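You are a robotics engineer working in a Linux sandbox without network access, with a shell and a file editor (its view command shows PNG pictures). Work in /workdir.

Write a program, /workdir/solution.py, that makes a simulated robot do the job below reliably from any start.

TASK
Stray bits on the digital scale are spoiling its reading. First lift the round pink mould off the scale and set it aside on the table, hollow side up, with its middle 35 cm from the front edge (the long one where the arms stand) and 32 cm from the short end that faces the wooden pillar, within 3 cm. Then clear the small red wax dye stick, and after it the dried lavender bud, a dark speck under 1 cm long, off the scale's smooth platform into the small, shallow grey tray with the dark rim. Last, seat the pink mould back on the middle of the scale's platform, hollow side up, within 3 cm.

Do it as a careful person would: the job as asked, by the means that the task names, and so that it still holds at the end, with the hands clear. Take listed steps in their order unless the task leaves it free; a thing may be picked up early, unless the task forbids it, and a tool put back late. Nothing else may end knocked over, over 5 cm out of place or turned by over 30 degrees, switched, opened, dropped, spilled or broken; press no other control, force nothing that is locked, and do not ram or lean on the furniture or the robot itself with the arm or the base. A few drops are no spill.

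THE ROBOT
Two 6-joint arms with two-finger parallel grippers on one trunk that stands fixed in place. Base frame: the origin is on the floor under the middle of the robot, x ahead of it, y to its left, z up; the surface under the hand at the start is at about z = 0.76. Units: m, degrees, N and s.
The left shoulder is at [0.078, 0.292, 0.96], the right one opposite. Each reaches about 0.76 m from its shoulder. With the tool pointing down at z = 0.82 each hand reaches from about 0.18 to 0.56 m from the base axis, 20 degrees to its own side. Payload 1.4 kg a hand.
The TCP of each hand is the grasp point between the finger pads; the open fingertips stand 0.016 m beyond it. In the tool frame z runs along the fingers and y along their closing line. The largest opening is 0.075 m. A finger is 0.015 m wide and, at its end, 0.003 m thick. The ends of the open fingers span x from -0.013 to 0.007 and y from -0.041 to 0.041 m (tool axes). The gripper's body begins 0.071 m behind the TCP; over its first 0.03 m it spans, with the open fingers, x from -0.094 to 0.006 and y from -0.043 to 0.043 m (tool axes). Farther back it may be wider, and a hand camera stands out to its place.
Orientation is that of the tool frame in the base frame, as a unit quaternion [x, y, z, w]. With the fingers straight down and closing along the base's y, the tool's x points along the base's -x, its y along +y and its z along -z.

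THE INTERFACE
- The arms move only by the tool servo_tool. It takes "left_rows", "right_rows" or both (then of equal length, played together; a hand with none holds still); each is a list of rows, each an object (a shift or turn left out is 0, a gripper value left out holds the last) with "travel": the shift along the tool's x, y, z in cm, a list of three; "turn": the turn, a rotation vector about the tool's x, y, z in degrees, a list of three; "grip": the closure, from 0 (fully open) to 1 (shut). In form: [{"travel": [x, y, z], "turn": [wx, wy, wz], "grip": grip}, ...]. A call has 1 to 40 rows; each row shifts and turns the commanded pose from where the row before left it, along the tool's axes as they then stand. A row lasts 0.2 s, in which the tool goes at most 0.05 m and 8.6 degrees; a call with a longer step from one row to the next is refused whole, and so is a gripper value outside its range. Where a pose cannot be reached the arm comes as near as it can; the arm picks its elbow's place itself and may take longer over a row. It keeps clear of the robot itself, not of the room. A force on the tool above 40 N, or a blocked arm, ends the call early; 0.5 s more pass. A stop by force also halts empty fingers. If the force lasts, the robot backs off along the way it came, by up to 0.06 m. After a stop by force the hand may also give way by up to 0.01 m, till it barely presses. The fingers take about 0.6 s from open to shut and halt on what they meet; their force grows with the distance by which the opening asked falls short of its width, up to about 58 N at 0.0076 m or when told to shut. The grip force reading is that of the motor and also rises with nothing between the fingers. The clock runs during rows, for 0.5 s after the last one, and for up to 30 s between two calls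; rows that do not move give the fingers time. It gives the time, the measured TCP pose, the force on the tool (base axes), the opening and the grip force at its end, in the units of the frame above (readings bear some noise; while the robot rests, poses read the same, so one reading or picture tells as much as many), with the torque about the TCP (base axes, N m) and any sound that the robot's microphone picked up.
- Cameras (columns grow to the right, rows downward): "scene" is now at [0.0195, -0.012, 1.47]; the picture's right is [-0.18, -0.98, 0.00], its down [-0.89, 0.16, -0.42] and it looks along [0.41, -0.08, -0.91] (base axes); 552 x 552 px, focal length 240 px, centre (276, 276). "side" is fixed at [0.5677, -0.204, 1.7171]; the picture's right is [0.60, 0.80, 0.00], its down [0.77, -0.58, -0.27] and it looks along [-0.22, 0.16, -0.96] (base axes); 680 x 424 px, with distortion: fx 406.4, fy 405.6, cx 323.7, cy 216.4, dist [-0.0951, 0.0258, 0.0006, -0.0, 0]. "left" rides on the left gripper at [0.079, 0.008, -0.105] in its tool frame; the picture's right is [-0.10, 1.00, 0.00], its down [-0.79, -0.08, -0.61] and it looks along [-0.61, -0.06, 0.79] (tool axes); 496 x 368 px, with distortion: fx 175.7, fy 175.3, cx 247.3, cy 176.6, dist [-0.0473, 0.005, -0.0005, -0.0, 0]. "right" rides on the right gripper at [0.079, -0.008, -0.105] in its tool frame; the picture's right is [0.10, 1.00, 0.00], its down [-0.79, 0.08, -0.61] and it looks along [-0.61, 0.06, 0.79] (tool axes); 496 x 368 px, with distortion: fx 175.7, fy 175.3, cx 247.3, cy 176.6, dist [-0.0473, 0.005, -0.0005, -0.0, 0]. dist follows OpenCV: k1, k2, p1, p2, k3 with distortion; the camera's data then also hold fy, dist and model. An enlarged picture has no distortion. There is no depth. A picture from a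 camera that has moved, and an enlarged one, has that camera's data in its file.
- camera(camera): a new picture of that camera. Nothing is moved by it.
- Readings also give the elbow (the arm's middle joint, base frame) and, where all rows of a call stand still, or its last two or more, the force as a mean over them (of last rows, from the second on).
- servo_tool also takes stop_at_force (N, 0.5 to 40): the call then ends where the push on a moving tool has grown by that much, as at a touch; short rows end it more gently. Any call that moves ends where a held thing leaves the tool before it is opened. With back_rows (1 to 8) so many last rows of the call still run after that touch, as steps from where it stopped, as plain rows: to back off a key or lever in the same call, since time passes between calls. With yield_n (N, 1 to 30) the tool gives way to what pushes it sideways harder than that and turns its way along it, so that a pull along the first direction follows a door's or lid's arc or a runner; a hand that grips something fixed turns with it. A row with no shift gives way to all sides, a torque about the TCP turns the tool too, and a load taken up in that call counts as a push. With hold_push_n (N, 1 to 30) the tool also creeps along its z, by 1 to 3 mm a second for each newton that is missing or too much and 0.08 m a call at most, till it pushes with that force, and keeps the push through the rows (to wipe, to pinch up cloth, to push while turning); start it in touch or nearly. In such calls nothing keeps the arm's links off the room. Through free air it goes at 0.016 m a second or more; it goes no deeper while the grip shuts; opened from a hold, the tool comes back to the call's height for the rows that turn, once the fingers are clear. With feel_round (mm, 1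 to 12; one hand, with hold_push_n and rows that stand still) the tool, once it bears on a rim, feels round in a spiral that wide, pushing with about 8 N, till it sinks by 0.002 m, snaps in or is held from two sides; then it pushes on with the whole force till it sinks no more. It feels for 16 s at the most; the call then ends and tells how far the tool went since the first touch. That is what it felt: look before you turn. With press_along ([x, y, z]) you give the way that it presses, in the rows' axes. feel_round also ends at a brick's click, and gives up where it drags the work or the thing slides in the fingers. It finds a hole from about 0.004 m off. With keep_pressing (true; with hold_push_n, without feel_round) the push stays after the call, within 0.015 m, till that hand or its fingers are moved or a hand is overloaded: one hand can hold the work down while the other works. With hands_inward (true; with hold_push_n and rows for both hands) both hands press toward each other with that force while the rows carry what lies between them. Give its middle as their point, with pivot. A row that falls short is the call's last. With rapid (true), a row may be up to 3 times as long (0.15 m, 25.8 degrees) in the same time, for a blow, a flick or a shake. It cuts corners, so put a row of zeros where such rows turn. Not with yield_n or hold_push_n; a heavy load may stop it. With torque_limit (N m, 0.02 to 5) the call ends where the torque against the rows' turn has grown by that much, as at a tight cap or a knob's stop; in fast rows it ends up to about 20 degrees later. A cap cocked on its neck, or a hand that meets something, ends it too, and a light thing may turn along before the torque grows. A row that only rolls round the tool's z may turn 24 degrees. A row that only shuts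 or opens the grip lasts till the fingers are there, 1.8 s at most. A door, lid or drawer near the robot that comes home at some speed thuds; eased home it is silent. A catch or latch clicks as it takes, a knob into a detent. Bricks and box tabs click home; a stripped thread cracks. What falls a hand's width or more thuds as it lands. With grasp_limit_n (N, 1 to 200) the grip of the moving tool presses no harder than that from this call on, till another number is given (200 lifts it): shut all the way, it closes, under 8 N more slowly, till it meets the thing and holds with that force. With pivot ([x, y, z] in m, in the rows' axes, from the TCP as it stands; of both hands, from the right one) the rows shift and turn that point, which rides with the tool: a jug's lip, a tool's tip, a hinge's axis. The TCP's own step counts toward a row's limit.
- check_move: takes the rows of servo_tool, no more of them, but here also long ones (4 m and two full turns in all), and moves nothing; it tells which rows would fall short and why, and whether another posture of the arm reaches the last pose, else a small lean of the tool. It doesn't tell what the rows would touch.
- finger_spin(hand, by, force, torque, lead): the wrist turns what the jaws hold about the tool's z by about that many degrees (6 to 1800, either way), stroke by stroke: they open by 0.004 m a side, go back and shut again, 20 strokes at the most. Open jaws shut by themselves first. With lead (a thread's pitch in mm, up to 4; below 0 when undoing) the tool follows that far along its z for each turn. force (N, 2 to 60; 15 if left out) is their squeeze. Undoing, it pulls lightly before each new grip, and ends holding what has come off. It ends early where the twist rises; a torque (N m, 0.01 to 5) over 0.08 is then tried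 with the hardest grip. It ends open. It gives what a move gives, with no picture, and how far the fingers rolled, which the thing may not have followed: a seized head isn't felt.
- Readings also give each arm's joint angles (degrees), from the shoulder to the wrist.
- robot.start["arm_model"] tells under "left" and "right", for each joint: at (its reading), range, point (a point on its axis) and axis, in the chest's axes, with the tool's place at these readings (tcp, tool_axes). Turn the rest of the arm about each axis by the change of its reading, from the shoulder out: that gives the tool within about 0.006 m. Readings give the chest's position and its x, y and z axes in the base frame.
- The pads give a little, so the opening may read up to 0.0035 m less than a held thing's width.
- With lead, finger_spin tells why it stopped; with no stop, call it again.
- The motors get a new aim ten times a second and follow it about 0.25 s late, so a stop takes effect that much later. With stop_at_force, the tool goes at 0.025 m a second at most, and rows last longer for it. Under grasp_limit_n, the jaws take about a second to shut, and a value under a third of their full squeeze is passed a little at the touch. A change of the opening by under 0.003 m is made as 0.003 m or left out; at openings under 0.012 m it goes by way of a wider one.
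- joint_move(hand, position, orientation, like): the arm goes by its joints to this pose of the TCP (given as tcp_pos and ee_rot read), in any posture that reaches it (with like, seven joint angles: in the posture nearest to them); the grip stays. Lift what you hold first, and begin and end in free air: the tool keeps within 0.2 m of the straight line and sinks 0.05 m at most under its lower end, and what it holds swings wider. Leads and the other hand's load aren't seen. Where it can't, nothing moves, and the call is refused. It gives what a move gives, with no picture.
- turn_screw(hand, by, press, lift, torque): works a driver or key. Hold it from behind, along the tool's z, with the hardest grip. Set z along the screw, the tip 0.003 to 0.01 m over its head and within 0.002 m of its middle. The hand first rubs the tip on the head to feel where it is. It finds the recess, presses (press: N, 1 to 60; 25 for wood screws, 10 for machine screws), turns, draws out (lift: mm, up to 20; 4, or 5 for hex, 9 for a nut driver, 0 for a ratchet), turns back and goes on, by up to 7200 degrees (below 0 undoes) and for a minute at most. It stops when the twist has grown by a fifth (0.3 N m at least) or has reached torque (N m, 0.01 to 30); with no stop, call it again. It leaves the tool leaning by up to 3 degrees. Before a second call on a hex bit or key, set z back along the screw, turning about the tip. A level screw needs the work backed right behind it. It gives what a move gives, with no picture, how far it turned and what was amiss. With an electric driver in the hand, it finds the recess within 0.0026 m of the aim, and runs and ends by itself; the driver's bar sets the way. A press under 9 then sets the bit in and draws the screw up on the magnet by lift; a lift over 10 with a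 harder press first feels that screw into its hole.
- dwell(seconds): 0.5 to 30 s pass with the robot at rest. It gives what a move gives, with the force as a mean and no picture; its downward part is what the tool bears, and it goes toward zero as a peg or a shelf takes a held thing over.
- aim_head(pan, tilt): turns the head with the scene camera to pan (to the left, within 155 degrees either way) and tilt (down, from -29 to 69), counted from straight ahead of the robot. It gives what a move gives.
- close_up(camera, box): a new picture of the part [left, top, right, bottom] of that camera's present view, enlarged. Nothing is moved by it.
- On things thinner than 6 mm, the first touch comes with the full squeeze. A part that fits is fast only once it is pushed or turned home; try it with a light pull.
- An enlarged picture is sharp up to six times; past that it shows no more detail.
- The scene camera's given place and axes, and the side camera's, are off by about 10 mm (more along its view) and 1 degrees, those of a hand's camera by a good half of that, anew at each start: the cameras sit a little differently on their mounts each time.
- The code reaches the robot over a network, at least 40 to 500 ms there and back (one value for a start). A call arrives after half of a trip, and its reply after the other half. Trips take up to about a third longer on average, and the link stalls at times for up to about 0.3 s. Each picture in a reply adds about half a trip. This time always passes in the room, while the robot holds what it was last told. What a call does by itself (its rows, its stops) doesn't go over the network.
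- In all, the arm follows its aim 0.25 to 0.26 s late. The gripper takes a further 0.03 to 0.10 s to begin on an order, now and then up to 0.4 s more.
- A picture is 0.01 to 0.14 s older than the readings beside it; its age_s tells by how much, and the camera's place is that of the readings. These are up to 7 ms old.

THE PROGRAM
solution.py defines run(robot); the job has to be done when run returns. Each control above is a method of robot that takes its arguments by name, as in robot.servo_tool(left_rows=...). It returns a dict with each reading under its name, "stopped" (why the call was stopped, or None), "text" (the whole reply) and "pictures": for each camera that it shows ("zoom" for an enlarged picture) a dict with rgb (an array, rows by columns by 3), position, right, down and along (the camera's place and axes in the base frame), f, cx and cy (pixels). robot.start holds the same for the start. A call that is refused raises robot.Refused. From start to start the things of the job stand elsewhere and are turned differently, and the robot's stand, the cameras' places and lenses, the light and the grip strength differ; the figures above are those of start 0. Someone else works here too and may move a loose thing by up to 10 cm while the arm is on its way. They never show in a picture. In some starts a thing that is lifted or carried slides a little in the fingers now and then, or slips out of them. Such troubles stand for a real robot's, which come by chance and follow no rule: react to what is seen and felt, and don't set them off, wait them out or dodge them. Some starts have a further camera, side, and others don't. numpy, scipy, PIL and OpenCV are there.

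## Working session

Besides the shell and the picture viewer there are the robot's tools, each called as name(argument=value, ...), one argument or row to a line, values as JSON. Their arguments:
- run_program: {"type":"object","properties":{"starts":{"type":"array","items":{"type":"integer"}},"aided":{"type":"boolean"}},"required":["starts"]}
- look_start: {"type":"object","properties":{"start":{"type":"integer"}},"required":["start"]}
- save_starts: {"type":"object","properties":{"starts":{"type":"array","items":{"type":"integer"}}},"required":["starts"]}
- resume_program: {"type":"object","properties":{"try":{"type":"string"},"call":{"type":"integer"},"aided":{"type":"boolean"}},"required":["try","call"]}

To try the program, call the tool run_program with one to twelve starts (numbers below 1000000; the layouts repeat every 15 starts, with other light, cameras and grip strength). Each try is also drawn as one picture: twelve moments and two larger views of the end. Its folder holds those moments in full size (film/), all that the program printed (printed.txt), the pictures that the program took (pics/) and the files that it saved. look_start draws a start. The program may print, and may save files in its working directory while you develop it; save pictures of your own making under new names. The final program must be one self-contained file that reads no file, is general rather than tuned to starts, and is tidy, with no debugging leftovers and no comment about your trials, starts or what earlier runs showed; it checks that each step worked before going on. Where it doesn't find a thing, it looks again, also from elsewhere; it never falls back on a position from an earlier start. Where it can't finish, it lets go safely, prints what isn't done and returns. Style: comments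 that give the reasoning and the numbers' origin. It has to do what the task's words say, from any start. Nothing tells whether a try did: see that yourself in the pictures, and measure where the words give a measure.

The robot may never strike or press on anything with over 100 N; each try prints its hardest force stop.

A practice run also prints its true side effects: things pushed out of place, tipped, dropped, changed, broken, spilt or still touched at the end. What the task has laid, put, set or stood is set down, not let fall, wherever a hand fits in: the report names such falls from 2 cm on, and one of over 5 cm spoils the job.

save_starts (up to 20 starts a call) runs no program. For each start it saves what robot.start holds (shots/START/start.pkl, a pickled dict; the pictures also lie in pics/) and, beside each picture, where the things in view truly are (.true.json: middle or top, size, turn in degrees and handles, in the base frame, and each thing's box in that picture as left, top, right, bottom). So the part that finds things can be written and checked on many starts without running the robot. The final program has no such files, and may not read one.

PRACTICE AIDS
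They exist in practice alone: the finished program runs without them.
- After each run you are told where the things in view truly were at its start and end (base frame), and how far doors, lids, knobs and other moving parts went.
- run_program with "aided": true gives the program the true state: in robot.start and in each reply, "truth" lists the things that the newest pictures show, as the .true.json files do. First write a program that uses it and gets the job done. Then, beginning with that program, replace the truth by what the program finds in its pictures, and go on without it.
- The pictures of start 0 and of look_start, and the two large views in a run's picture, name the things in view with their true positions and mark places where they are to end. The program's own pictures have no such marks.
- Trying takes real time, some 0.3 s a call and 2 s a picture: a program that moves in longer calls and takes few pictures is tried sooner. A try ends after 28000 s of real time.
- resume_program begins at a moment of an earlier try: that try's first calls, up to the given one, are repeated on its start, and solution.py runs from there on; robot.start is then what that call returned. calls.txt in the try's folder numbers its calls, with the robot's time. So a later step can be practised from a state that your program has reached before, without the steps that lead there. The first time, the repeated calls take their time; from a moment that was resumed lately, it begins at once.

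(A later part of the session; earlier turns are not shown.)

```bash
cd /workdir && cat src/b_see.py
```

```text
# ---------------------------------------------------------------------------- seeing the scale

def scale_edges():
    """Points on the scale's clear edges, from the platform's middle, with each edge's direction
    (counter-clockwise from above) and kind: 1 round the light display, -1 round the dark field
    that holds it, 0 round the platform. The figures are millimetres; the panel slopes by 40 deg."""
    def panel(across, down):
        return np.array([across, -114.2 - down * 0.766, -17.0 - down * 0.643])

    def ring(corners, counts, trim, kind):
        for a, b, count in zip(corners, corners[1:] + corners[:1], counts):
            inward = (b - a) * trim / np.linalg.norm(b - a)
            yield a + inward, b - inward, count, kind

    x, y = 1000 * PLATFORM_HALF
    display = [panel(-32.35, 8.75), panel(8.2, 8.75), panel(8.2, -8.75), panel(-32.35, -8.75)]
    platform = [np.array([i * x, j * y, 0]) for i, j in ((-1, -1), (1, -1), (1, 1), (-1, 1))]
    lines = [*ring(display, (8, 4, 8, 4), 3, 1), *ring(platform, (20, 28, 20, 28), 5, 0),
             (panel(-56, 15.9), panel(26, 15.9), 14, -1), (panel(26, -15.9), panel(-56, -15.9), 14, -1),
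             (panel(-66.1, -7), panel(-66.1, 7), 5, -1), (panel(41.6, 2), panel(41.6, -2), 3, -1)]
    points = np.vstack([np.linspace(a, b, count) for a, b, count, _ in lines]) / 1000
    along = np.vstack([[(b - a) / np.linalg.norm(b - a)] * count for a, b, count, _ in lines])
    return points, along, np.hstack([[kind] * count for _, _, count, kind in lines])


EDGE_POINTS, EDGE_ALONG, EDGE_KIND = scale_edges()
DISPLAY = EDGE_POINTS[EDGE_KIND == 1]


def find_displays(view):
    """Outlines of light, convex holes in dark patches; the greenest, likeliest display first."""
    grey = view.rgb.mean(axis=2)
    found = []
    for share in (0.5, 0.62):
        dark = (grey < share * np.percentile(grey, 80)).astype(np.uint8)
        outlines, family = cv2.findContours(dark, cv2.RETR_CCOMP, cv2.CHAIN_APPROX_NONE)
        for outline, links in zip(outlines, [] if family is None else family[0]):
            area = cv2.contourArea(outline)
            if links[3] >= 0 and area > max(40, 0.85 * cv2.contourArea(cv2.convexHull(outline))):
                inside = cv2.drawContours(np.zeros_like(dark), [outline], 0, 1, -1) > 0
                red, green, blue = np.log(np.median(view.rgb[inside], axis=0) + 8)
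                found.append((green - (red + blue) / 2, outline[:, 0].astype(float)))
    return [outline for _, outline in sorted(found, key=lambda item: -item[0])]


def match_edges(view, points, along, kind, reach):
    """Search across each expected edge, reach pixels either way, for the real one."""
    pixels = view.project(points)
    tangent = view.project(points + 0.001 * along) - pixels
    tangent /= np.linalg.norm(tangent, axis=1, keepdims=True) + 1e-9
    normal = tangent @ [[0, 1], [-1, 0]]
    steps = np.arange(-reach - 2, reach + 2.01, 0.5)
    line = pixels[:, None] + steps[:, None] * normal[:, None]
    colours = sum(view.colours(line + side * tangent[:, None]) for side in (-1.5, 0, 1.5)) / 3
    grey, logs = colours.mean(axis=2), np.log(colours + 8)
    green = logs[..., 1] - (logs[..., 0] + logs[..., 2]) / 2
    fall = (grey[:, :-4] - grey[:, 4:]) / (np.median(grey, axis=1, keepdims=True) + 8)
    # The platform may be as bright as the table, but it is greener. Black fingers and red
    # things in front of it make edges that are not its own.
    foreign = ((ndimage.minimum_filter1d(grey, 13) < 62)
               | (ndimage.maximum_filter1d(logs[..., 0] - logs[..., 1], 13) > 0.12))[:, 2:-2]
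    rim = np.hypot(fall, 4 * np.maximum(green[:, :-4] - green[:, 4:], 0)) * ~foreign
    strength, steps = np.where(kind[:, None] == 0, rim, kind[:, None] * fall), steps[2:-2]
    best = np.argmax(strength * np.exp(-0.5 * (steps / reach) ** 2), axis=1).clip(1, len(steps) - 2)
    a, b, c = (strength[np.arange(len(best)), best + i] for i in (-1, 0, 1))
    offset = steps[best] + 0.5 * np.clip(0.5 * (a - c) / np.minimum(a - 2 * b + c, -1e-6), -1, 1)
    good = (b > np.where(kind == 0, 0.05, 0.2)) & (a > 0) & (c > 0) & (np.abs(offset) < reach)
    return pixels + offset[:, None] * normal, normal, good & view.shows(pixels)


@dataclass
class ScaleFit:
    """Where the scale appears to be, how many edge points agree, and the covariance of its
    shift and turn about the pivot that the fit was given."""
    middle: np.ndarray
    axes: np.ndarray
    support: int
    covariance: np.ndarray


def fit_scale(view, scale, display, pivot, doubt):
    """Fit the scale's edges in six degrees of freedom, beginning with its display on the given
    outline. doubt is how far the camera's axes may be off, in degrees."""
    axes = about_z(scale.yaw)
    points = scale.middle + EDGE_POINTS @ axes.T
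    anchor = points[EDGE_KIND == 1].mean(axis=0)
    depth = (anchor - view.position) @ view.axes[:, 2]
    first = view.position + depth * view.ray(display.mean(axis=0)) - anchor
    prior = np.r_[[0.03] * 3, np.radians([doubt] * 3)]

    def moved(x, these):
        return pivot + x[:3] + (these - pivot) @ spin(x[3:]).T

    # The panel's edges are unmistakable and come first; then the search narrows on all edges.
    x = np.r_[first, np.zeros(3)]
    for number, reach in enumerate((0.005, 0.003, 0.008, 0.005, 0.003, 0.0015, 0.0015)):
        use = (EDGE_KIND != 0) | (number >= 2)
        reach = max(2.5, reach * view.f / np.linalg.norm(scale.middle - view.position))
        pixels, normal, good = match_edges(view, moved(x, points[use]),
                                           EDGE_ALONG[use] @ (spin(x[3:]) @ axes).T, EDGE_KIND[use], reach)

        def misfit(x):
            across = np.sum((view.project(moved(x, points[use])) - pixels) * normal, axis=1)
            return np.r_[across[good], 0.5 * x / prior]

        result = least_squares(misfit, x, loss="cauchy", f_scale=max(0.5, reach / 5), x_scale=prior)
        x = result.x
    # Neighbouring edge points err alike, so each counts as good to 1.5 pixels only.
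    covariance = 1.5 ** 2 * np.linalg.inv(result.jac.T @ result.jac + np.diag(prior ** -2.0))
    support = int(np.sum(np.abs(result.fun[:-6]) < 0.8))
    return ScaleFit(moved(x, scale.middle), spin(x[3:]) @ axes, support, covariance)


def best_fit(fits):
    """The fit with the most support, if at least half of the 156 edge points agree."""
    best = None
    for fit in fits:
        if best is None or fit.support > best.support:
            best = fit
        if best.support > 110:
            break
    return best if best and best.support >= 78 else None


def refit_scale(view, scale, pivot, doubt):
    """Fit a scale whose place is roughly known."""
    expected = view.project(scale.middle + DISPLAY @ about_z(scale.yaw).T)
    area = cv2.contourArea(cv2.convexHull(expected.astype(np.float32)))
    displays = [outline for outline in find_displays(view)
                if 0.5 * area < cv2.contourArea(outline.astype(np.float32)) < 2 * area]
    return best_fit(fit_scale(view, scale, outline, pivot, doubt) for outline in displays[:6])


def search_scale(view):
    """Find the scale anywhere: try each outline of the display's size, both ways round."""
    def fits():
        middle = DISPLAY.mean(axis=0)
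        for outline in find_displays(view):
            centre, length, width, yaw = enclosing_box(view.hit(outline, PLATFORM + middle[2]))
            if 0.032 < length < 0.055 and 0.006 < width < 0.026:    # 41 by 18 mm, and it slopes
                for yaw in (yaw, yaw + 180):
                    guess = Scale(np.r_[centre, 0] - about_z(yaw) @ middle, wrapped(yaw))
                    yield fit_scale(view, guess, outline, guess.middle, 3)
    return best_fit(fits())


# ---------------------------------------------------------------------------- seeing red things

def redness(colours):
    """About 0.4 on the mould and the stick and about 0 on the table, whatever the light."""
    red, green = colours[..., 0], colours[..., 1]
    return (red - green) / (red + green + 20)


def is_red(colours):
    """Both have more blue than green in them, unlike the orange things on the table."""
    return (redness(colours) > 0.22) & (colours[..., 2] > colours[..., 1] - 20)


def red_outline(view, mask, scale):
    """The mask's outline to a fraction of a pixel, where it is the thing's own: not where a
    dark finger, another red thing, the platform's edge or the picture's border cuts it."""
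    outlines = cv2.findContours(mask.astype(np.uint8), cv2.RETR_EXTERNAL, cv2.CHAIN_APPROX_NONE)[0]
    outline = max(outlines, key=len)[:, 0].astype(float)
    normal = (np.roll(outline, -3, axis=0) - np.roll(outline, 3, axis=0)) @ [[0, 1], [-1, 0]]
    normal /= np.linalg.norm(normal, axis=1, keepdims=True) + 1e-9
    normal *= np.sign(np.sum(normal * (outline - outline.mean(axis=0))))
    every = max(1, len(outline) // 150)
    outline, normal = outline[::every], normal[::every]
    colours = view.colours(outline[:, None] + np.arange(-4, 4.1, 0.5)[:, None] * normal[:, None])
    excess = colours[..., 0] - colours[..., 1]
    share = np.clip((excess - excess[:, -1:]) / (excess[:, :1] - excess[:, -1:] + 1e-6), 0, 1)
    offset = 0.5 * share[:, 1:].sum(axis=1) - 3.25    # half a pixel outward: the rim is shaded
    own = (colours[:, -1].mean(axis=1) > 60) & (excess[:, 0] > 2 * np.abs(excess[:, -1]))
    beyond = scale.off_platform(view.hit(outline, PLATFORM))
    if beyond.min() > -0.01:
        own &= beyond > 0.01
    return (outline + offset[:, None] * normal)[own & view.shows(outline, 5)]


def beyond_hull(points, pixels):
    """How far the pixels lie outside the points' convex hull; negative inside."""
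    hull = points[cv2.convexHull(points.astype(np.float32), returnPoints=False)[:, 0]]
    side = np.roll(hull, -1, axis=0) - hull
    length = np.linalg.norm(side, axis=1)
    real = length > 1e-3
    normal = side[real] @ [[0, -1], [1, 0]] / length[real, None]
    return np.max(pixels @ normal.T - np.sum(normal * hull[real], axis=1), axis=1)


def fit_outline(view, outline, guess):
    """Move and turn a thing until its silhouette fits the outline; a level guess stays level. Its
    height is free, so its apparent size tells its distance. Returns the thing and the misfit in
    metres that 70 % of the outline stay within."""
    shape = rounded_shape(guess.size)
    zoom = view.pixels_per_metre(guess.foot)

    def thing(x):
        fall = about_z(guess.downhill)[:2, 0] * guess.slope + (x[4:] if guess.slope else 0)
        return Thing(guess.foot + x[:3] / 1000, guess.yaw + x[3], guess.size, np.hypot(*fall), heading(fall))

    def misfit(x):
        return np.r_[beyond_hull(view.project(thing(x).world(shape)), outline), x[2] / 30, x[3:] / 100]

    x = np.zeros(6 if guess.slope else 4)
    for tolerance in (0.003 * zoom, 0.7):
        result = least_squares(misfit, x, loss="cauchy", f_scale=tolerance, max_nfev=25, ftol=1e-3)
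        x = result.x
    return thing(x), np.percentile(np.abs(result.fun[:len(outline)]), 70) / zoom


def silhouette(view, thing):
    hull = cv2.convexHull(view.project(thing.world(rounded_shape(thing.size))).astype(np.float32))
    return cv2.fillConvexPoly(np.zeros(view.rgb.shape[:2], np.uint8), np.int32(hull.round()), 1) > 0


def red_patches(view, without=None):
    """Masks of the red patches, the largest first, leaving out a known thing's silhouette."""
    red = ndimage.binary_fill_holes(is_red(view.rgb))
    if without is not None:
        margin = int(2 + 0.002 * view.pixels_per_metre(without.foot))
        red &= ~ndimage.binary_dilation(silhouette(view, without), iterations=margin)
    labels, count = ndimage.label(ndimage.binary_opening(red, iterations=2))
    areas = np.bincount(labels.ravel())
    return [labels == i for i in sorted(range(1, count + 1), key=lambda i: -areas[i])[:6] if areas[i] > 100]


def off_level(thing, scale):
    """How far its apparent size puts it above or below anything that it could lie on there."""
    levels = LEVELS if scale.off_platform(thing.foot) < 0.03 else (TRAY_FLOOR, TABLE)
    return min(abs(thing.bottom - level) for level in levels)


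def explains(view, thing, mask, scale):
    """Whether most of the thing is red in the picture, where no finger hides it, and its size
    fits its distance to a tenth; the camera's own height may be 15 mm off."""
    inside = silhouette(view, thing) & (view.rgb.max(axis=2) > 75)
    return (inside.sum() > 100 and (inside & mask).sum() > 0.6 * inside.sum()
            and off_level(thing, scale) < 0.015 + 0.1 * np.linalg.norm(thing.foot - view.position))


def hollow_shade(view, mould):
    """The brightness just inside the edge of the mould's hollow as a share of that just outside:
    about 0.6 if the hollow is there, and 1 on the flat underside. A face that is turned away
    tells nothing and gets a value in between."""
    face = mould.world(UP * MOULD[2])
    if (face - mould.world(0 * UP)) @ (view.position - face) < 0:
        return 0.85
    ring = np.array([[np.cos(a), np.sin(a), 0] for a in np.radians(np.arange(0, 360, 10))])
    radii = np.array([0.016, 0.0175, 0.019, 0.0225, 0.024, 0.0255])
    red = view.colours(view.project(mould.world(UP * MOULD[2] + radii[:, None, None] * ring)))[..., 0]
    return red[:3].mean() / red[3:].mean()


def doubt_of(thing, misfit, scale):
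    """For comparing fits: 1 mm of misfit weighs as much as 3 cm in height. Near things that fit
    come to 0.5 mm at most. A lean fits any outline better, so it costs 0.4 mm."""
    return misfit + 0.03 * off_level(thing, scale) + 0.0004 * (thing.slope > 0)


def likeliest(found, near):
    """Of pairs of doubt and thing, the best thing; half a metre of way counts as 1 mm of doubt."""
    return min(found, key=lambda item: item[0] + 0.002 * apart(item[1].foot, near))[1] if found else None


def find_mould(view, near, scale):
    """The mould as it appears, level or leaning on something, within 0.5 m of near."""
    found = []
    for mask in red_patches(view):
        depth = ndimage.distance_transform_edt(mask)
        middle = view.hit(np.argwhere(depth > 0.9 * depth.max()).mean(axis=0)[::-1], near[2] + MOULD[2] / 2)
        zoom = view.pixels_per_metre(middle)
        if apart(middle, near) > 0.5 or depth.max() < MOULD[0] / 4 * zoom:
            continue
        # The stick may touch it in the picture, so only the outline of the wide part counts.
        wide, outline = 0.7 * depth.max(), red_outline(view, mask, scale)
        away = ndimage.map_coordinates(ndimage.distance_transform_edt(depth < wide), outline.T[::-1], order=0)
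        outline = outline[away < wide + 0.002 * zoom + 1]
        if len(outline) < 40:
            continue
        foot = at_height(middle, near[2])
        fits = [fit_outline(view, outline, Thing(foot, 0, MOULD))]
        # If it does not fit level, it may lean. Two leans share one outline; the height of its
        # lowest point and the place of the hollow tell them apart.
        if doubt_of(*fits[0], scale) > 0.0006:
            fits += [fit_outline(view, outline, Thing(foot, 0, MOULD, 55, way)) for way in (0, 90, 180, 270)]
        for mould, misfit in fits:
            log('mouldfit', mould.foot * 1000, 'slope %.0f mis %.2f off %.1f shade %.2f' % (mould.slope, misfit * 1000, off_level(mould, scale) * 1000, hollow_shade(view, mould)), explains(view, mould, mask, scale)) if 'mouldfit' in LOG else 0 #DBG
            leans = 6 < mould.slope < 100
            if (leans or not mould.slope) and misfit < 0.0012 and explains(view, mould, mask, scale):
                doubt = doubt_of(mould, misfit, scale) + 0.002 * hollow_shade(view, mould)
                found.append((doubt, replace(mould, yaw=mould.downhill)))
    return likeliest(found, near)


def find_stick(view, near, scale, mould):
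    """The stick as it appears, flat, on edge or leaning on the scale, within 0.5 m of near."""
    found = []
    for mask in red_patches(view, mould):
        pixels = np.argwhere(mask)[:, ::-1]
        centre, length, width, yaw = enclosing_box(view.hit(pixels, near[2] + STICK[2] / 2))
        outline = red_outline(view, mask, scale)
        if apart(centre, near) > 0.5 or len(outline) < 30 or not (0.02 < length < 0.11 and width < 0.06):
            continue
        # On edge and nearer, it has much the same outline as flat, so the height decides.
        foot = at_height(centre, near[2])
        fits = [fit_outline(view, outline, Thing(foot, yaw, size)) for size in (STICK, STICK[[0, 2, 1]])]
        # One that slipped at the platform's edge may lean on that, with its lower end outward.
        # Seen end on, it looks like the red button halfway down the panel.
        button = scale.panel.outside(view.hit(pixels.mean(axis=0), PLATFORM - 0.017)) < 0
        if scale.outside(foot) < 0.06 and not button and min(doubt_of(*fit, scale) for fit in fits) > 0.0005:
            outward = max(scale.yaw + np.arange(0, 360, 90),
                          key=lambda way: scale.off_platform(foot + 0.05 * about_z(way)[:, 0]))
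            stick, misfit = fit_outline(view, outline, Thing(foot, outward, STICK, 50, outward))
            askew = abs(wrapped(stick.downhill - outward))
            if 20 < stick.slope < 100 and askew < 50 and 0 < scale.outside(stick.foot) < 0.04:
                fits.append((stick, misfit))
        for stick, misfit in fits:
            log('stickfit', stick.foot * 1000, 'yaw %.0f down %.0f slope %.0f mis %.2f off %.1f' % (stick.yaw, stick.downhill, stick.slope, misfit * 1000, off_level(stick, scale) * 1000), explains(view, stick, mask, scale)) if 'stickfit' in LOG else 0 #DBG
            if misfit < 0.0015 and explains(view, stick, mask, scale):
                found.append((doubt_of(stick, misfit, scale) + 0.0002 * (stick.size is not STICK), stick))
    return likeliest(found, near)
```

```bash
cd /workdir && cat src/c_see2.py src/a_base.py
```

```text
# ---------------------------------------------------------------------------- seeing the rest

def open_ground(view, points, scale):
    """Which of the points are in the picture and not behind the scale, a red thing or a broad
    black one, which is the robot."""
    width = max(3, int(0.004 * view.pixels_per_metre(points.reshape(-1, 3).mean(axis=0))))
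    black = cv2.morphologyEx(np.uint8(view.rgb.mean(axis=2) < 50), cv2.MORPH_OPEN, np.ones((width, width)))
    covered = cv2.dilate(black | (redness(view.rgb) > 0.15), np.ones((5, 5)))
    pixels = view.project(points)
    column, row = np.moveaxis(np.clip(pixels, 0, view.size - 1).astype(int), -1, 0)
    sight = view.position - points
    behind = points + sight * (PLATFORM - points[..., 2:]) / sight[..., 2:]
    return (view.shows(pixels) & (covered[row, column] == 0)
            & (scale.outside(points) > 0.003) & (scale.off_platform(behind) > 0))


def tray_guesses(view, near, reach, scale):
    """Places and headings at which all four sides of a tray-sized rectangle are darker than
    what lies just outside them, the best first."""
    step = 0.002
    points, colours, _ = view.plan(at_height(near, TABLE + TRAY[2]), 1.2 * reach + 0.075, step)
    light = np.log(ndimage.minimum_filter(colours.mean(axis=2), 2) + 8)
    light[~open_ground(view, points, scale)] = np.nan
    centre = (len(light) - 1) / 2
    half = np.round(TRAY[:2] / 2 / step).astype(int)
    guesses = []
    for yaw in range(-90, 90, 5):
        turning = cv2.getRotationMatrix2D((centre, centre), yaw, 1)
        turned = cv2.warpAffine(light, turning, light.shape, borderValue=np.nan)
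        sides = []
        for axis, own, other in ((1, *half), (0, *half[::-1])):
            for way in (-1, 1):
                rim, table = (np.roll(turned, -way * (own + out), axis) for out in (-2, 6))
                # A hidden stretch counts a little, so that fingers may cover part of the tray.
                contrast = np.nan_to_num(np.clip(table - rim, -0.1, 0.3), nan=0.06)
                sides.append(ndimage.uniform_filter1d(contrast, 2 * other - 6, 1 - axis))
        score = np.mean(sides, axis=0) + np.min(sides, axis=0)
        row, column = np.unravel_index(np.argmax(score), score.shape)
        x, y = cv2.invertAffineTransform(turning) @ [column, row, 1]
        foot = at_height(points[0, 0] + [x * step, y * step, 0], TABLE)
        guesses.append((score[row, column], Thing(foot, yaw, TRAY)))
    return [tray for score, tray in sorted(guesses, key=lambda item: -item[0])[:10] if score > 0.18]


def fit_tray(view, tray, scale):
    """Fit the tray's outer edge, where the picture gets brighter outward. Returns the length of
    edge that agrees and the tray; that length is 0 if much of the edge in view does not."""
    outward = np.array([[1.0, 0, 0], [-1, 0, 0], [0, 1, 0], [0, -1, 0]])
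    counts = (17, 17, 27, 27)                                       # a point every 3 mm
    straight = TRAY / 2 - 0.008                                     # its corners are round
    spots = np.vstack([way * TRAY / 2 + np.outer(np.linspace(-1, 1, count), np.cross(way, UP) * straight)
                       for way, count in zip(outward, counts)])
    outward = np.repeat(outward, counts, axis=0)
    for reach in (0.010, 0.006, 0.004):
        points, normal = tray.world(spots), outward @ about_z(tray.yaw).T
        # On the sides turned away from the camera the outline is the rim, elsewhere the foot
        # with 2 mm of shadow.
        far = np.sum(normal * (points - view.position), axis=1, keepdims=True) > 0
        points += np.where(far, UP * TRAY[2], 0.002 * normal)
        steps = np.arange(-reach - 0.0015, reach + 0.0016, 0.0005)
        points = points[:, None] + steps[:, None] * normal[:, None]
        light = np.log(view.colours(view.project(points)).mean(axis=2) + 8)
        # Of two rises, wall to rim and rim to table, the one that ends at the table's brightness.
        rise = (light[:, 6:] - light[:, :-6]) * (light[:, 6:] > light.max(axis=1, keepdims=True) - 0.15)
        seen = open_ground(view, points, scale).all(axis=1)
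        good = seen & (rise.max(axis=1) > 0.07)
        if good.sum() < 20:
            return 0, tray
        offset = steps[3:-3][rise.argmax(axis=1)][good]
        effect = np.c_[outward[good, :2], np.cross(spots, outward)[good, 2]]
        result = least_squares(lambda x: np.r_[effect @ x - offset, x * [0.1, 0.1, 0.01]], np.zeros(3),
                               loss="cauchy", f_scale=reach / 4, x_scale=[0.01, 0.01, 0.1])
        tray = Thing(tray.world([*result.x[:2], 0]), tray.yaw + np.degrees(result.x[2]), TRAY)
    agree = np.abs(result.fun[:-3]) < 0.0025
    both_ways = min(np.sum(agree & (outward[good, axis] != 0)) for axis in (0, 1)) >= 6
    return 0.003 * agree.sum() * (both_ways and agree.sum() > 0.6 * seen.sum()), tray


def find_tray(view, near, reach, scale, known):
    """It takes 12 cm of the tray's edge to find it anew, and 8 cm to confirm a known place."""
    fits = [fit_tray(view, guess, scale) for guess in tray_guesses(view, near, reach, scale)]
    if known is not None:
        length, tray = fit_tray(view, known, scale)
        fits.append((length + 0.04, tray))
    length, tray = max(fits, key=lambda fit: fit[0], default=(0, None))
    return tray if length > 0.12 else None


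def find_specks(view, middle, reach):
    """Dark specks of the bud's size that lie at the height of middle, the darkest first. The bud
    is under half as bright as its ground; print and smudges are lighter or thinner."""
    step = 0.0005
    points, colours, shown = view.plan(middle + UP * BUD[2] / 2, reach, step)
    grey = cv2.GaussianBlur(colours.mean(axis=2), (0, 0), 1.0) + 1
    ground = cv2.morphologyEx(grey, cv2.MORPH_CLOSE, np.ones((21, 21), np.uint8))
    darkness = np.where(shown, grey / ground, 1)
    labels, _ = ndimage.label(darkness < 0.66)
    found = []
    for number, box in enumerate(ndimage.find_objects(labels), 1):
        box = tuple(slice(max(0, side.start - 14), side.stop + 14) for side in box)
        core = labels[box] == number
        if not 12 <= core.sum() <= 600:
            continue
        darkest = np.unravel_index(np.argmin(np.where(core, darkness[box], 1)), core.shape)
        parts, _ = ndimage.label(grey[box] < (grey[box][darkest] + ground[box][darkest]) / 2)
        speck = parts == parts[darkest]
        around = ndimage.binary_dilation(speck, iterations=5)
        spots = points[box][speck]
        spread, axes = np.linalg.eigh(np.cov(spots[:, :2].T))
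        width, length = 4 * np.sqrt(np.abs(spread))                 # the axes of an even ellipse
        # A fingertip or a wall's shadow runs on to the border of the patch; the bud ends.
        alone = not (speck[[0, -1]].any() or speck[:, [0, -1]].any()) and shown[box][around].all()
        # With its shadow and the blur it looks up to twice its size.
        sized = 0.005 < length < 0.017 and 0.002 < width < 0.009
        if alone and sized and np.mean(is_red(colours[box][around])) < 0.3:
            foot = at_height(spots.mean(axis=0), middle[2])
            found.append((darkness[box][darkest], Thing(foot, heading(axes[:, 1]), BUD)))
    return [speck for dark, speck in sorted(found, key=lambda item: item[0]) if dark < 0.6]


def find_table_edge(view, start, outward, turns, things):
    """The table's edge beyond start, toward the heading outward give or take one of turns: the
    line along which the beige floor begins. The bluish table must come close to that line, but
    its last 4 cm may be in the robot's shadow. Returns the outward normal and a point on it."""
    step, lag = 0.002, 2
    out, side = np.meshgrid(np.arange(0, 0.62, step), np.arange(-0.4, 0.4, 0.004), indexing="ij")
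    best = (0.04, None)                                             # 4 cm of clear edge at least
    for turn in turns:
        axes = about_z(outward + turn)
        points = at_height(start, TABLE) + np.dstack([out, side, 0 * out]) @ axes.T
        pixels = view.project(points)
        colours = view.colours(pixels)
        usable = view.shows(pixels) & (redness(colours) < 0.15)
        for thing in things:
            usable &= thing.outside(points) > 0.01 + thing.size[2]
        grey, blue = colours.mean(axis=2), np.log((colours[..., 2] + 8) / (colours[..., 0] + 8))
        lit = usable & (grey > 75)
        if lit.sum() < 200:
            continue
        beige = np.percentile(blue[lit], 80) - blue
        bright = grey / np.median(grey[lit])
        floor = np.clip((beige - 0.03) / 0.06, 0, 1) * np.clip((bright - 0.45) / 0.25, 0, 1)
        table_before = ndimage.maximum_filter1d(lit & (beige < 0.04), 21, axis=0, origin=10)
        onset = (floor[2 * lag:] - floor[:-2 * lag]) * usable[2 * lag:] * (usable & table_before)[:-2 * lag]
        score = ndimage.uniform_filter1d(0.004 * onset.sum(axis=1), 3)
        if score.max() > best[0]:
            best = (score.max(), (axes[:, 0], start + axes[:, 0] * step * (score.argmax() + lag)))
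    return best[1]


def find_fingertips(view, tcp, axes, gap, darkness):
    """The pixels of the open fingers' two tip corners. The fingers are taken to be what has less
    than the share darkness of the brightness of the table, which fills most of the picture."""
    grey = view.rgb.mean(axis=2)
    labels, _ = ndimage.label(grey < darkness * np.median(grey))
    dark = np.argwhere(labels)[:, ::-1]
    tips = []
    for side in (-1, 1):
        tip = tcp + axes @ (TIP + [0, side * (gap / 2 + 0.0015), 0])
        expected = view.project(tip)
        across = view.project(tip + 0.001 * axes[:, 1]) - expected
        millimetre = np.linalg.norm(across)
        across /= millimetre
        outward = np.array([across[1], -across[0]])
        root = view.project(tcp + axes @ [0.004, side * (gap / 2 + 0.008), -0.012])
        near = dark[np.abs(dark[:, 0] - expected[0]) < 18 * millimetre]
        if not len(near):
            return None
        owners = labels[near[:, 1], near[:, 0]]
        finger = near[owners == owners[np.argmin(np.linalg.norm(near - root, axis=1))]]
        black = np.percentile(grey[finger[:, 1], finger[:, 0]], 25)
        # Finer: the farthest reach of what is darker than midway between finger and table.
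        fine = finger[np.argmax(finger @ outward)] + np.dstack(np.meshgrid(*[np.arange(-12, 12.1, 0.25)] * 2))
        patch = view.colours(fine).mean(axis=2)
        parts, _ = ndimage.label(patch < (np.median(patch[:24]) + black) / 2)
        if not parts[48, 48] or np.any(parts[0] == parts[48, 48]):  # it does not end here
            return None
        inside = fine[parts == parts[48, 48]]
        height = inside @ outward
        last = inside[height > height.max() - millimetre]
        tips.append(across * np.mean(last @ across) + outward * height.max())
    return np.array(tips)

"""Clear a digital scale: mould aside, wax stick and lavender bud into the tray, mould back.

The scale is the measuring standard. Its edges, fitted in a picture, give that camera's true
pose, which corrects the scene camera and calibrates the right arm, whose readings are several
millimetres and degrees off. Each thing is found again with the hand camera just before it is
touched, heights are felt, and after each step a new look at the table decides what comes next.

Lengths are in metres and headings in degrees. Sizes of things are measured from pictures.
"""
from dataclasses import dataclass, replace
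from itertools import product

import cv2
import numpy as np
from scipy import ndimage
from scipy.optimize import least_squares
from scipy.sparse.csgraph import dijkstra
from scipy.spatial.transform import Rotation

# From the task.
TABLE = 0.76
FROM_FRONT, FROM_END = 0.35, 0.32
FULL_GAP = 0.075

# The things: length, width and height.
SCALE_HEIGHT = 0.041
PLATFORM = TABLE + SCALE_HEIGHT
PLATFORM_HALF = np.array([0.0717, 0.095])
PANEL_LENGTH = 0.037                        # the sloping part with the buttons, at the scale's -y end
MOULD = np.array([0.073, 0.073, 0.022])
STICK = np.array([0.060, 0.020, 0.013])
BUD = np.array([0.009, 0.0035, 0.003])
TRAY = np.array([0.098, 0.066, 0.012])
TRAY_INSIDE = np.array([0.088, 0.056])
TRAY_FLOOR = TABLE + 0.003
LEVELS = (PLATFORM, TRAY_FLOOR, TABLE)      # where things can lie

# The point that all moves refer to, in the tool frame: midway between the fingertips' corners on
# the camera's side. The hand camera sees these corners, and they are lowest when the tool leans.
TIP = np.array([0.006, 0.0, 0.016])
UP = np.array([0.0, 0.0, 1.0])


class Trouble(Exception):
    """A step did not work out; a new look decides how to go on."""


# ---------------------------------------------------------------------------- geometry

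def spin(vector):
    """The rotation matrix of a rotation vector in radians."""
    return cv2.Rodrigues(np.array(vector, float))[0]


def spin_of(matrix):
    return Rotation.from_matrix(matrix).as_rotvec()


def about_z(degrees):
    return spin(np.radians(degrees) * UP)


def facing(yaw, tilt):
    """Tool axes with the camera behind the fingers, as seen along the heading yaw, the jaws
    closing level across that heading, and the fingers leaning forward by tilt."""
    return about_z(yaw) @ spin([0, -np.radians(tilt), 0]) @ np.diag([-1.0, 1.0, -1.0])


def heading(vector):
    return np.degrees(np.arctan2(vector[1], vector[0]))


def yaw_of(axes):
    return heading(np.cross(axes[:, 1], UP))


def tilt_of(axes):
    return np.degrees(np.arcsin(-axes[2, 0]))


def wrapped(degrees):
    return (degrees + 180) % 360 - 180


def at_height(point, z):
    return np.array([point[0], point[1], z])


def apart(a, b):
    """Distance as seen from above."""
    return float(np.hypot(a[0] - b[0], a[1] - b[1]))


def enclosing_box(points):
    """The middle, length, width and heading of the least rectangle round points, seen from above."""
    centre, (length, width), yaw = cv2.minAreaRect(points[:, :2].astype(np.float32))
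    return (centre, length, width, yaw) if length >= width else (centre, width, length, yaw + 90)


def rounded_shape(size):
    """Points whose convex hull is the mould or the stick. Their edges are rounded by 3 to 4 mm,
    and the mould is 3 mm narrower at its foot."""
    arc = np.radians([0, 30, 60, 90])
    if size is MOULD:
        rings = [(radius - edge * (1 - np.cos(a)), z + way * edge * (np.sin(a) - 1)) for a in arc
                 for radius, z, way, edge in ((0.0366, MOULD[2], 1, 0.003), (0.0351, 0, -1, 0.004))]
        return np.array([[radius * np.cos(a), radius * np.sin(a), z] for radius, z in rings
                         for a in np.radians(np.arange(0, 360, 5))])
    edge = 0.0041
    corner = size / 2 - edge + edge * np.array(
        [[np.cos(a) * np.cos(b), np.sin(a) * np.cos(b), np.sin(b)] for a in arc for b in arc])
    return np.vstack([corner * signs for signs in product((-1, 1), repeat=3)]) + UP * size[2] / 2


@dataclass
class Thing:
    """The middle of a thing's underside, its heading and its size. One that has fallen askew
    is then tipped about its middle, by slope degrees, down toward the heading downhill."""
    foot: np.ndarray
    yaw: float
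    size: np.ndarray
    slope: float = 0.0
    downhill: float = 0.0

    def world(self, local):
        half = UP * self.size[2] / 2
        tipping = spin(about_z(self.downhill)[:, 1] * np.radians(self.slope))
        return self.foot + half + (np.asarray(local) - half) @ (tipping @ about_z(self.yaw)).T

    def local(self, points):
        return (np.asarray(points) - self.foot) @ about_z(self.yaw)

    def outside(self, points):
        """How far points lie outside its outline as seen from above; negative inside."""
        local = self.local(points)[..., :2]
        if self.size is MOULD:
            return np.linalg.norm(local, axis=-1) - MOULD[0] / 2
        over = np.abs(local) - self.size[:2] / 2
        return np.linalg.norm(np.maximum(over, 0), axis=-1) + np.minimum(over.max(axis=-1), 0)

    @property
    def top(self):
        return self.foot[2] + self.size[2] + self.overhang

    @property
    def bottom(self):
        return self.foot[2] - self.overhang

    @property
    def overhang(self):
        """How much farther it reaches up and down than it would if it lay level."""
        if not self.slope:
            return 0.0
        return self.foot[2] - self.world(rounded_shape(self.size))[:, 2].min()


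class Scale(Thing):
    """The whole scale, panel included. The panel lies toward its own -y."""

    def __init__(self, middle, yaw):
        self.middle = at_height(middle, PLATFORM)
        foot = self.middle + about_z(yaw) @ [0, -PANEL_LENGTH / 2, -SCALE_HEIGHT]
        super().__init__(foot, yaw, np.r_[2 * PLATFORM_HALF + [0, PANEL_LENGTH], SCALE_HEIGHT])
        half = np.array([0, PLATFORM_HALF[1], 0])
        self.panel = Thing(self.world(-half), yaw, self.size - 2 * half)

    def off_platform(self, points):
        """How far points lie beyond the platform's nearest edge; negative on it."""
        local = (np.asarray(points) - self.middle) @ about_z(self.yaw)
        return (np.abs(local[..., :2]) - PLATFORM_HALF).max(axis=-1)


class View:
    """An undistorted picture, with its camera's pose corrected by world = turn @ given + shift."""

    def __init__(self, picture, turn=np.eye(3), shift=np.zeros(3)):
        self.rgb = cv2.GaussianBlur(picture["rgb"].astype(np.float32), (0, 0), 0.7)
        self.position = turn @ picture["position"] + shift
        self.axes = turn @ np.array([picture["right"], picture["down"], picture["along"]]).T
        self.f = picture["f"]
        self.centre = np.array([picture["cx"], picture["cy"]]) - 0.5   # OpenCV counts pixel middles
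        self.size = np.array(self.rgb.shape[1::-1])

    def project(self, points):
        seen = (np.asarray(points) - self.position) @ self.axes
        return self.centre + self.f * seen[..., :2] / np.maximum(seen[..., 2:], 1e-3)

    def ray(self, pixels):
        flat = (np.asarray(pixels) - self.centre) / self.f
        return flat @ self.axes[:, :2].T + self.axes[:, 2]

    def hit(self, pixels, z):
        """Where the pixels' rays meet the level plane at height z."""
        ray = self.ray(pixels)
        return self.position + ray * (z - self.position[2]) / np.minimum(ray[..., 2:], -1e-3)

    def pixels_per_metre(self, point):
        return self.f / max((point - self.position) @ self.axes[:, 2], 0.02)

    def shows(self, pixels, margin=3):
        return np.all((pixels > margin) & (pixels < self.size - 1 - margin), axis=-1)

    def colours(self, pixels):
        pixels = pixels.astype(np.float32)
        return cv2.remap(self.rgb, pixels[..., 0], pixels[..., 1], cv2.INTER_LINEAR,
                         borderMode=cv2.BORDER_REPLICATE)

    def plan(self, middle, reach, step):
        """The level plane through middle, redrawn as seen from above: its points, their
        colours, and which of them the picture shows. Rows go along y and columns along x."""
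        steps = np.arange(-reach, reach + step / 2, step)
        points = middle + np.dstack([*np.meshgrid(steps, steps), np.zeros((len(steps),) * 2)])
        pixels = self.project(points)
        return points, self.colours(pixels), self.shows(pixels)
```

```bash
cd /workdir && cat src/d_arm.py
```

```text
# ---------------------------------------------------------------------------- the arm

class Linkage:
    """The right arm's six joints, in degrees, as robot.start describes them."""

    def __init__(self, start):
        model = start["arm_model"]["right"]
        chest, axes = np.array(start["chest position"]), np.array(start["chest axes"])
        self.live = [i for i, (low, high) in enumerate(model["range"]) if high > low]
        self.home = np.array(model["at"])[self.live]
        self.axis = np.array(model["axis"])[self.live] @ axes
        self.point = np.array(model["point"])[self.live] @ axes + chest
        self.tool = (np.array(model["tool_axes"]) @ axes).T
        self.tip = np.array(model["tcp"]) @ axes + chest + self.tool @ TIP
        # Room for corrections at each joint's ends, and more where the elbow gets straight.
        self.low, self.high = (np.array(model["range"])[self.live] + [5, -5]).T
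        self.low[2] = 36

    def place(self, joints):
        """The tip, the tool's axes, and their shift and turn for a radian of each joint."""
        turn, shift, hinges = np.eye(3), np.zeros(3), []
        for axis, point, angle in zip(self.axis, self.point, np.radians(joints - self.home)):
            axis, point = turn @ axis, turn @ point + shift
            step = spin(axis * angle)
            turn, shift = step @ turn, point + step @ (shift - point)
            hinges.append((axis, point))
        tip = turn @ self.tip + shift
        axis, point = np.array(hinges).transpose(1, 0, 2)
        return tip, turn @ self.tool, np.vstack([np.cross(axis, tip - point).T, axis.T])

    def solve(self, tip, axes):
        """The joints for a pose, elbow up, or None if it is out of comfortable reach."""
        swing = heading(tip - self.point[0])
        joints = np.array([swing, 40, 70, 60, 90, wrapped(swing - yaw_of(axes))])
        at_ends = 0
        for _ in range(25):
            here, now, rates = self.place(joints)
            miss = np.r_[tip - here, spin_of(axes @ now.T)]
            if np.abs(miss).max() < 2e-4:
                return joints
            step = np.degrees(np.linalg.solve(rates.T @ rates + 1e-6 * np.eye(6), rates.T @ miss))
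            wanted = joints + step * min(1, 25 / np.abs(step).max())
            joints = np.clip(wanted, self.low, self.high)
            at_ends += np.any(joints != wanted)
            if at_ends > 3:
                break
        return None


class Calibration:
    """How far the true tip and tool axes lie from the read ones, as a shift and a turn that
    depend on the posture: a Gaussian process over all that has been measured so far.

    Nearly all of the error acts like fixed offsets of the joints (up to a few degrees, most in
    the wrist) and of the arm's foot. A small rest changes smoothly with the posture."""

    SPREAD = np.r_[np.radians([1.5, 1.5, 1.5, 3, 3, 3]), [0.012] * 3, np.radians([0.7] * 3)]
    REST = np.r_[[0.002] * 3, np.radians([0.5] * 3)]
    REST_RANGE = 30.0                                               # degrees of joint travel

    def __init__(self, linkage):
        self.linkage, self.measured, self.weights = linkage, [], None

    def causes(self, joints):
        _, axes, rates = self.linkage.place(joints)
        none = np.zeros((3, 3))
        return np.hstack([rates, np.block([[np.eye(3), none], [none, axes]])]) * self.SPREAD

    def covariances(self, joints):
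        causes = self.causes(joints)
        return np.hstack([
            (causes @ others.T + np.diag(self.REST ** 2)
             * np.exp(-0.5 * np.sum((joints - posture) ** 2) / self.REST_RANGE ** 2)) @ rows.T
            for posture, others, rows, _ in self.measured])

    def add(self, joints, rows, error):
        """Note that rows @ (true error - error) has been measured as zero with unit variance."""
        self.measured.append((joints, self.causes(joints), rows, rows @ error))
        gram = np.vstack([rows @ self.covariances(posture) for posture, _, rows, _ in self.measured])
        values = np.hstack([values for *_, values in self.measured])
        self.weights = np.linalg.solve(gram + np.eye(len(gram)), values)

    def error(self, joints):
        return self.covariances(joints) @ self.weights if self.measured else np.zeros(6)


def rows_between(start, end, pace):
    """servo_tool rows along a straight line, at most pace and 6 degrees each."""
    (tip, axes), (to, final) = start, end
    turn = spin_of(axes.T @ final)
    count = int(np.ceil(max(np.linalg.norm(to - tip) / pace, np.degrees(np.linalg.norm(turn)) / 6, 1)))
    rows = []
    for _ in range(count):
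        following = axes @ spin(turn / count)
        travel = axes.T @ ((to - tip) / count - (following - axes) @ TIP)
        rows.append({"travel": (100 * travel).tolist(), "turn": np.degrees(turn / count).tolist()})
        axes = following
    return rows


def read_pose(reply, side):
    axes = Rotation.from_quat(reply[side + "_ee_rot"]).as_matrix()
    return np.array(reply[side + "_tcp_pos"]) + axes @ TIP, axes


def enlarge(robot, camera, pixels, size):
    """A close-up that holds the pixels, in the picture's own shape and at most sixfold."""
    low, high = np.clip([pixels.min(axis=0), pixels.max(axis=0)], 0, size)
    span = size * np.clip(np.max((high - low) / size), 1 / 6, 1)
    corner = np.clip((low + high - span) / 2, 0, size - span)
    box = np.r_[corner, corner + span].astype(int).tolist()
    return robot.close_up(camera=camera, box=box)["pictures"]["zoom"]


def cube(middle, reach):
    """The corners of a level square, at the height of middle and 3 cm above it."""
    return middle + np.array([[x, y, z] for x in (-reach, reach) for y in (-reach, reach) for z in (0, 0.03)])


class Hand:
    """The right hand. tip and axes are where it truly is, as far as the calibration knows.

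    Joint friction leaves it some 3 mm to the side of its aim and up to 10 mm above or below,
    so fine moves are made as nudges from the present aim, by what the readings still lack."""

    def __init__(self, robot):
        self.robot = robot
        self.linkage = Linkage(robot.start)
        self.calibration = Calibration(self.linkage)
        self.take(robot.start)
        self.aim = self.read
        # The camera in the tool's axes, counted from the tip.
        picture = robot.camera(camera="right")["pictures"]["right"]
        self.lens = View(picture, self.read[1].T, -self.read[1].T @ self.read[0])
        self.distortion = picture.get("dist", [0, 0])[:2]
        self.lens_offset = np.zeros(3)

    def take(self, reply):
        self.read = read_pose(reply, "right")
        self.joints = np.array(reply["right_joint angles"])[self.linkage.live]
        self.gap, self.force = reply["right_finger_gap"], reply["right_finger_force"]
        self.reply = reply #DBG
        self.update()

    def update(self):
        self.error = self.calibration.error(self.joints)
        self.tip, self.axes = self.read[0] + self.error[:3], spin(self.error[3:]) @ self.read[1]

    def learn(self, shift, turn, rows):
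        """Take a measurement: the hand is really shifted and turned by so much from where it
        was thought to be. rows weigh the six components by their certainty."""
        error = np.r_[self.error[:3] + shift, spin_of(spin(turn) @ spin(self.error[3:]))]
        self.calibration.add(self.joints, rows, error)
        self.update()
        log('  learn', shift * 1000, np.degrees(turn), '-> error', self.error[:3] * 1000, np.degrees(self.error[3:])) #DBG

    def learn_height(self, rise, doubt):
        self.learn(UP * rise, np.zeros(3), np.array([[0, 0, 1 / doubt, 0, 0, 0]]))

    def as_read(self, tip, axes):
        """What the readings will be with the hand truly at this pose, and the joints there."""
        error, joints = self.error, None
        for _ in range(2):
            joints = self.linkage.solve(tip - error[:3], spin(-error[3:]) @ axes)
            if joints is not None:
                error = self.calibration.error(joints)
        return (tip - error[:3], spin(-error[3:]) @ axes), joints

    def reaches(self, tip, axes):
        return self.as_read(tip, axes)[1] is not None

    def cramp(self, tip, axes):
        """How far forward a pose must shift to clear the robot. As check_move shows, the hand is
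        kept 8 cm from the shoulder's axis, and ahead of x = 0.17 below z = 0.86."""
        x, y, z = (tip + hand_shape(FULL_GAP) @ axes.T).T
        ahead, beside = self.linkage.point[0, :2]
        least = np.maximum(ahead + np.sqrt(np.maximum(0, 0.08 ** 2 - (y - beside) ** 2)), 0.17 * (z < 0.86))
        return max(0, np.max(least - x))

    def play(self, rows, **options):
        for first in range(0, len(rows), 40):
            reply = self.robot.servo_tool(right_rows=rows[first:first + 40], **options)
            self.take(reply)
            logmove(self, len(rows)) #DBG
            if reply["stopped"]:
                self.aim = self.read                                # the other rows were not played
                raise Trouble(f"a move ended early: {reply['stopped']}")
        if "out of reach" in reply["text"]:
            self.aim = self.read                                    # the robot goes on from where it got to

    def go(self, poses, pace):
        """Move along straight lines through true poses."""
        rows = []
        for pose in poses:
            following = self.as_read(*pose)[0]
            rows += rows_between(self.aim, following, pace)
            self.aim = following
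        self.play(rows + [{}])

    def nudge(self, shift, turn=(0, 0, 0)):
        start, self.aim = self.aim, (self.aim[0] + shift, spin(turn) @ self.aim[1])
        self.play(rows_between(start, self.aim, 0.01))

    def creep(self, tip, axes, within):
        """Get to a pose in short steps, to within so much forward, sideways and in height. A
        step that friction swallows is made longer the next time."""
        frame = about_z(yaw_of(axes))
        gain = np.ones(3)
        for _ in range(20):
            miss, turn = (tip - self.tip) @ frame, spin_of(axes @ self.axes.T)
            off = np.abs(miss) > within
            if not off.any():
                return
            before = self.tip
            step = np.clip(miss * np.where(off, gain, 0.3), -0.006, 0.006)
            self.nudge(frame @ step, 0.3 * turn * (np.linalg.norm(turn) > 0.02))
            gain = np.where(off & ((self.tip - before) @ frame * step < 0.2 * step ** 2), 1.5, 0.9)
        if np.any(np.abs((tip - self.tip) @ frame) > 2 * np.array(within)):
            raise Trouble("the hand does not get into place")

    def lift(self, height):
        """Rise straight up until the tip is at the given height."""
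        for _ in range(6):
            if self.tip[2] > height - 0.004:
                return
            self.nudge(UP * (height - self.tip[2] + 0.003))

    def lower(self, tip, axes, beyond=0.0, lean=0.0):
        """Come down on the point in ever shorter steps, steering sideways by the readings. With
        beyond, go on past it by that much at most until something bears the hand, which then
        stops following; of the aim that it lacks, lean is kept. Returns whether it is borne.

        The joints give 0.3 N for a millimetre of lag, so such a touch presses with 2 or 3 N."""
        held_up = 0.0
        for _ in range(50):
            miss, height = tip - self.tip, self.tip[2]
            if miss[2] > beyond - 0.001:
                return False
            step = np.clip(-0.5 * miss[2], 0.003, 0.015)
            steer = 0.0 if held_up else 0.6
            self.nudge(steer * miss * [1, 1, 0] - UP * step, 0.5 * steer * spin_of(axes @ self.axes.T))
            sunk = height - self.tip[2]
            held_up = held_up + step - sunk if sunk < 0.35 * step else 0.0
            # Friction alone can hold the hand up for 20 mm of aim after it has last risen, so
            # a touch well above the expected height takes more proof.
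            if held_up > (0.007 if self.tip[2] < tip[2] + 0.007 else 0.028):
                self.nudge(UP * (held_up - lean))
                return True
        raise Trouble("the hand does not come down")

    def set_gap(self, gap):
        self.play([{"grip": float(np.clip(1 - gap / FULL_GAP, 0, 1))}])

    def squeeze(self, force):
        self.play([{"grip": 1.0}], grasp_limit_n=force)

    def picture(self, points=None):
        """A close-up from the hand camera, of the points or of its whole view."""
        pixels = np.array([[0, 0], self.lens.size])
        if points is not None:
            ideal = self.lens.project((points - self.tip) @ self.axes - self.lens_offset)
            flat = ((ideal - self.lens.centre) / self.lens.f).clip(-2, 2)
            square = np.sum(flat ** 2, axis=1, keepdims=True)
            bent = flat * (1 + self.distortion[0] * square + self.distortion[1] * square ** 2)
            pixels = self.lens.centre + self.lens.f * bent
        return enlarge(self.robot, "right", pixels, self.lens.size)

    def view(self, picture):
        turn = spin(self.error[3:])
        return View(picture, turn, self.tip + self.axes @ self.lens_offset - turn @ self.read[0])

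    def find_own_tips(self):
        """Shift the camera so that it sees the open fingertips where they are. The two corners
        are 3.4 mm farther apart than the opening, which tells their distance from it."""
        view = self.view(self.picture(self.tip + np.array(
            [[x, y, 0] for x in (-0.035, 0.035) for y in (-0.062, 0.062)]) @ self.axes.T))
        # The fingers' faces are up to a third as bright as the table, depending on the light.
        for darkness in (0.45, 0.33, 0.22):
            pixels = find_fingertips(view, self.tip - self.axes @ TIP, self.axes, self.gap, darkness)
            if pixels is None:
                continue
            rays = view.ray(pixels) @ self.axes
            pair, span = np.c_[-rays[0], rays[1]], np.array([0, self.gap + 0.0034, 0])
            depths = np.linalg.lstsq(pair, span, rcond=None)[0]
            offset = (self.tip - view.position) @ self.axes - depths @ rays / 2
            log('tips', offset * 1000, (pair @ depths - span) * 1000, darkness) #DBG
            if np.linalg.norm(pair @ depths - span) < 0.002 and np.linalg.norm(offset) < 0.025:
                self.lens_offset = self.lens_offset + offset
                return True
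        return False

    def learn_from_scale(self, picture, scale):
        fit = refit_scale(self.view(picture), scale, self.tip, 8)
        log('scale fit', fit and fit.support, fit and np.sqrt(np.diag(fit.covariance)) * ([1000] * 3 + [57.3] * 3)) #DBG
        if fit is None:
            return False
        turn = about_z(scale.yaw) @ fit.axes.T
        shift = scale.middle + turn @ (self.tip - fit.middle) - self.tip
        # Once there is a measurement, 25 mm or 5 degrees more can only come from a wrong fit.
        wild = np.linalg.norm(shift) > 0.025 or np.degrees(np.linalg.norm(spin_of(turn))) > 5
        if wild and self.calibration.measured:
            return False
        play = np.diag(np.r_[[0.001] * 3, np.radians([0.25] * 3)] ** 2)   # backlash that is not read
        self.learn(shift, spin_of(turn), np.linalg.inv(np.linalg.cholesky(fit.covariance + play)))
        return True


def hand_shape(gap):
    """Points on the fingers, the gripper's body and its camera, in tool axes from the tip. The
    fingers widen forward and thicken outward from their ends; the rest is as the task gives it."""
    points = [[x, side * (gap / 2 + out), -back] for side in (-1, 1)
              for back, thick in ((0, 0.003), (0.008, 0.005), (0.016, 0.008), (0.035, 0.016), (0.06, 0.028))
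              for out in (0, thick) for x in np.linspace(0, -0.011 - 0.9 * back, 3)]
    points += [[x, y, -0.087] for x in (0, -0.05, -0.1) for y in (-0.045, 0, 0.045)]
    camera = np.array([0.079, -0.008, -0.105]) - TIP
    return np.vstack([points, camera + list(product((-0.02, 0.02), repeat=3))])


def clearance(tip, axes, gap, things):
    """The least room between the hand at this pose and the things."""
    points = tip + hand_shape(gap) @ axes.T
    room = [0.05]
    for thing in things:
        beside = thing.outside(points)
        if thing.size is TRAY:                                      # only its rim is in the way
            beside = np.maximum(beside, -beside - (TRAY[0] - TRAY_INSIDE[0]) / 2)
        room.append(np.maximum(beside, points[:, 2] - thing.top).min())
    return min(room)
```

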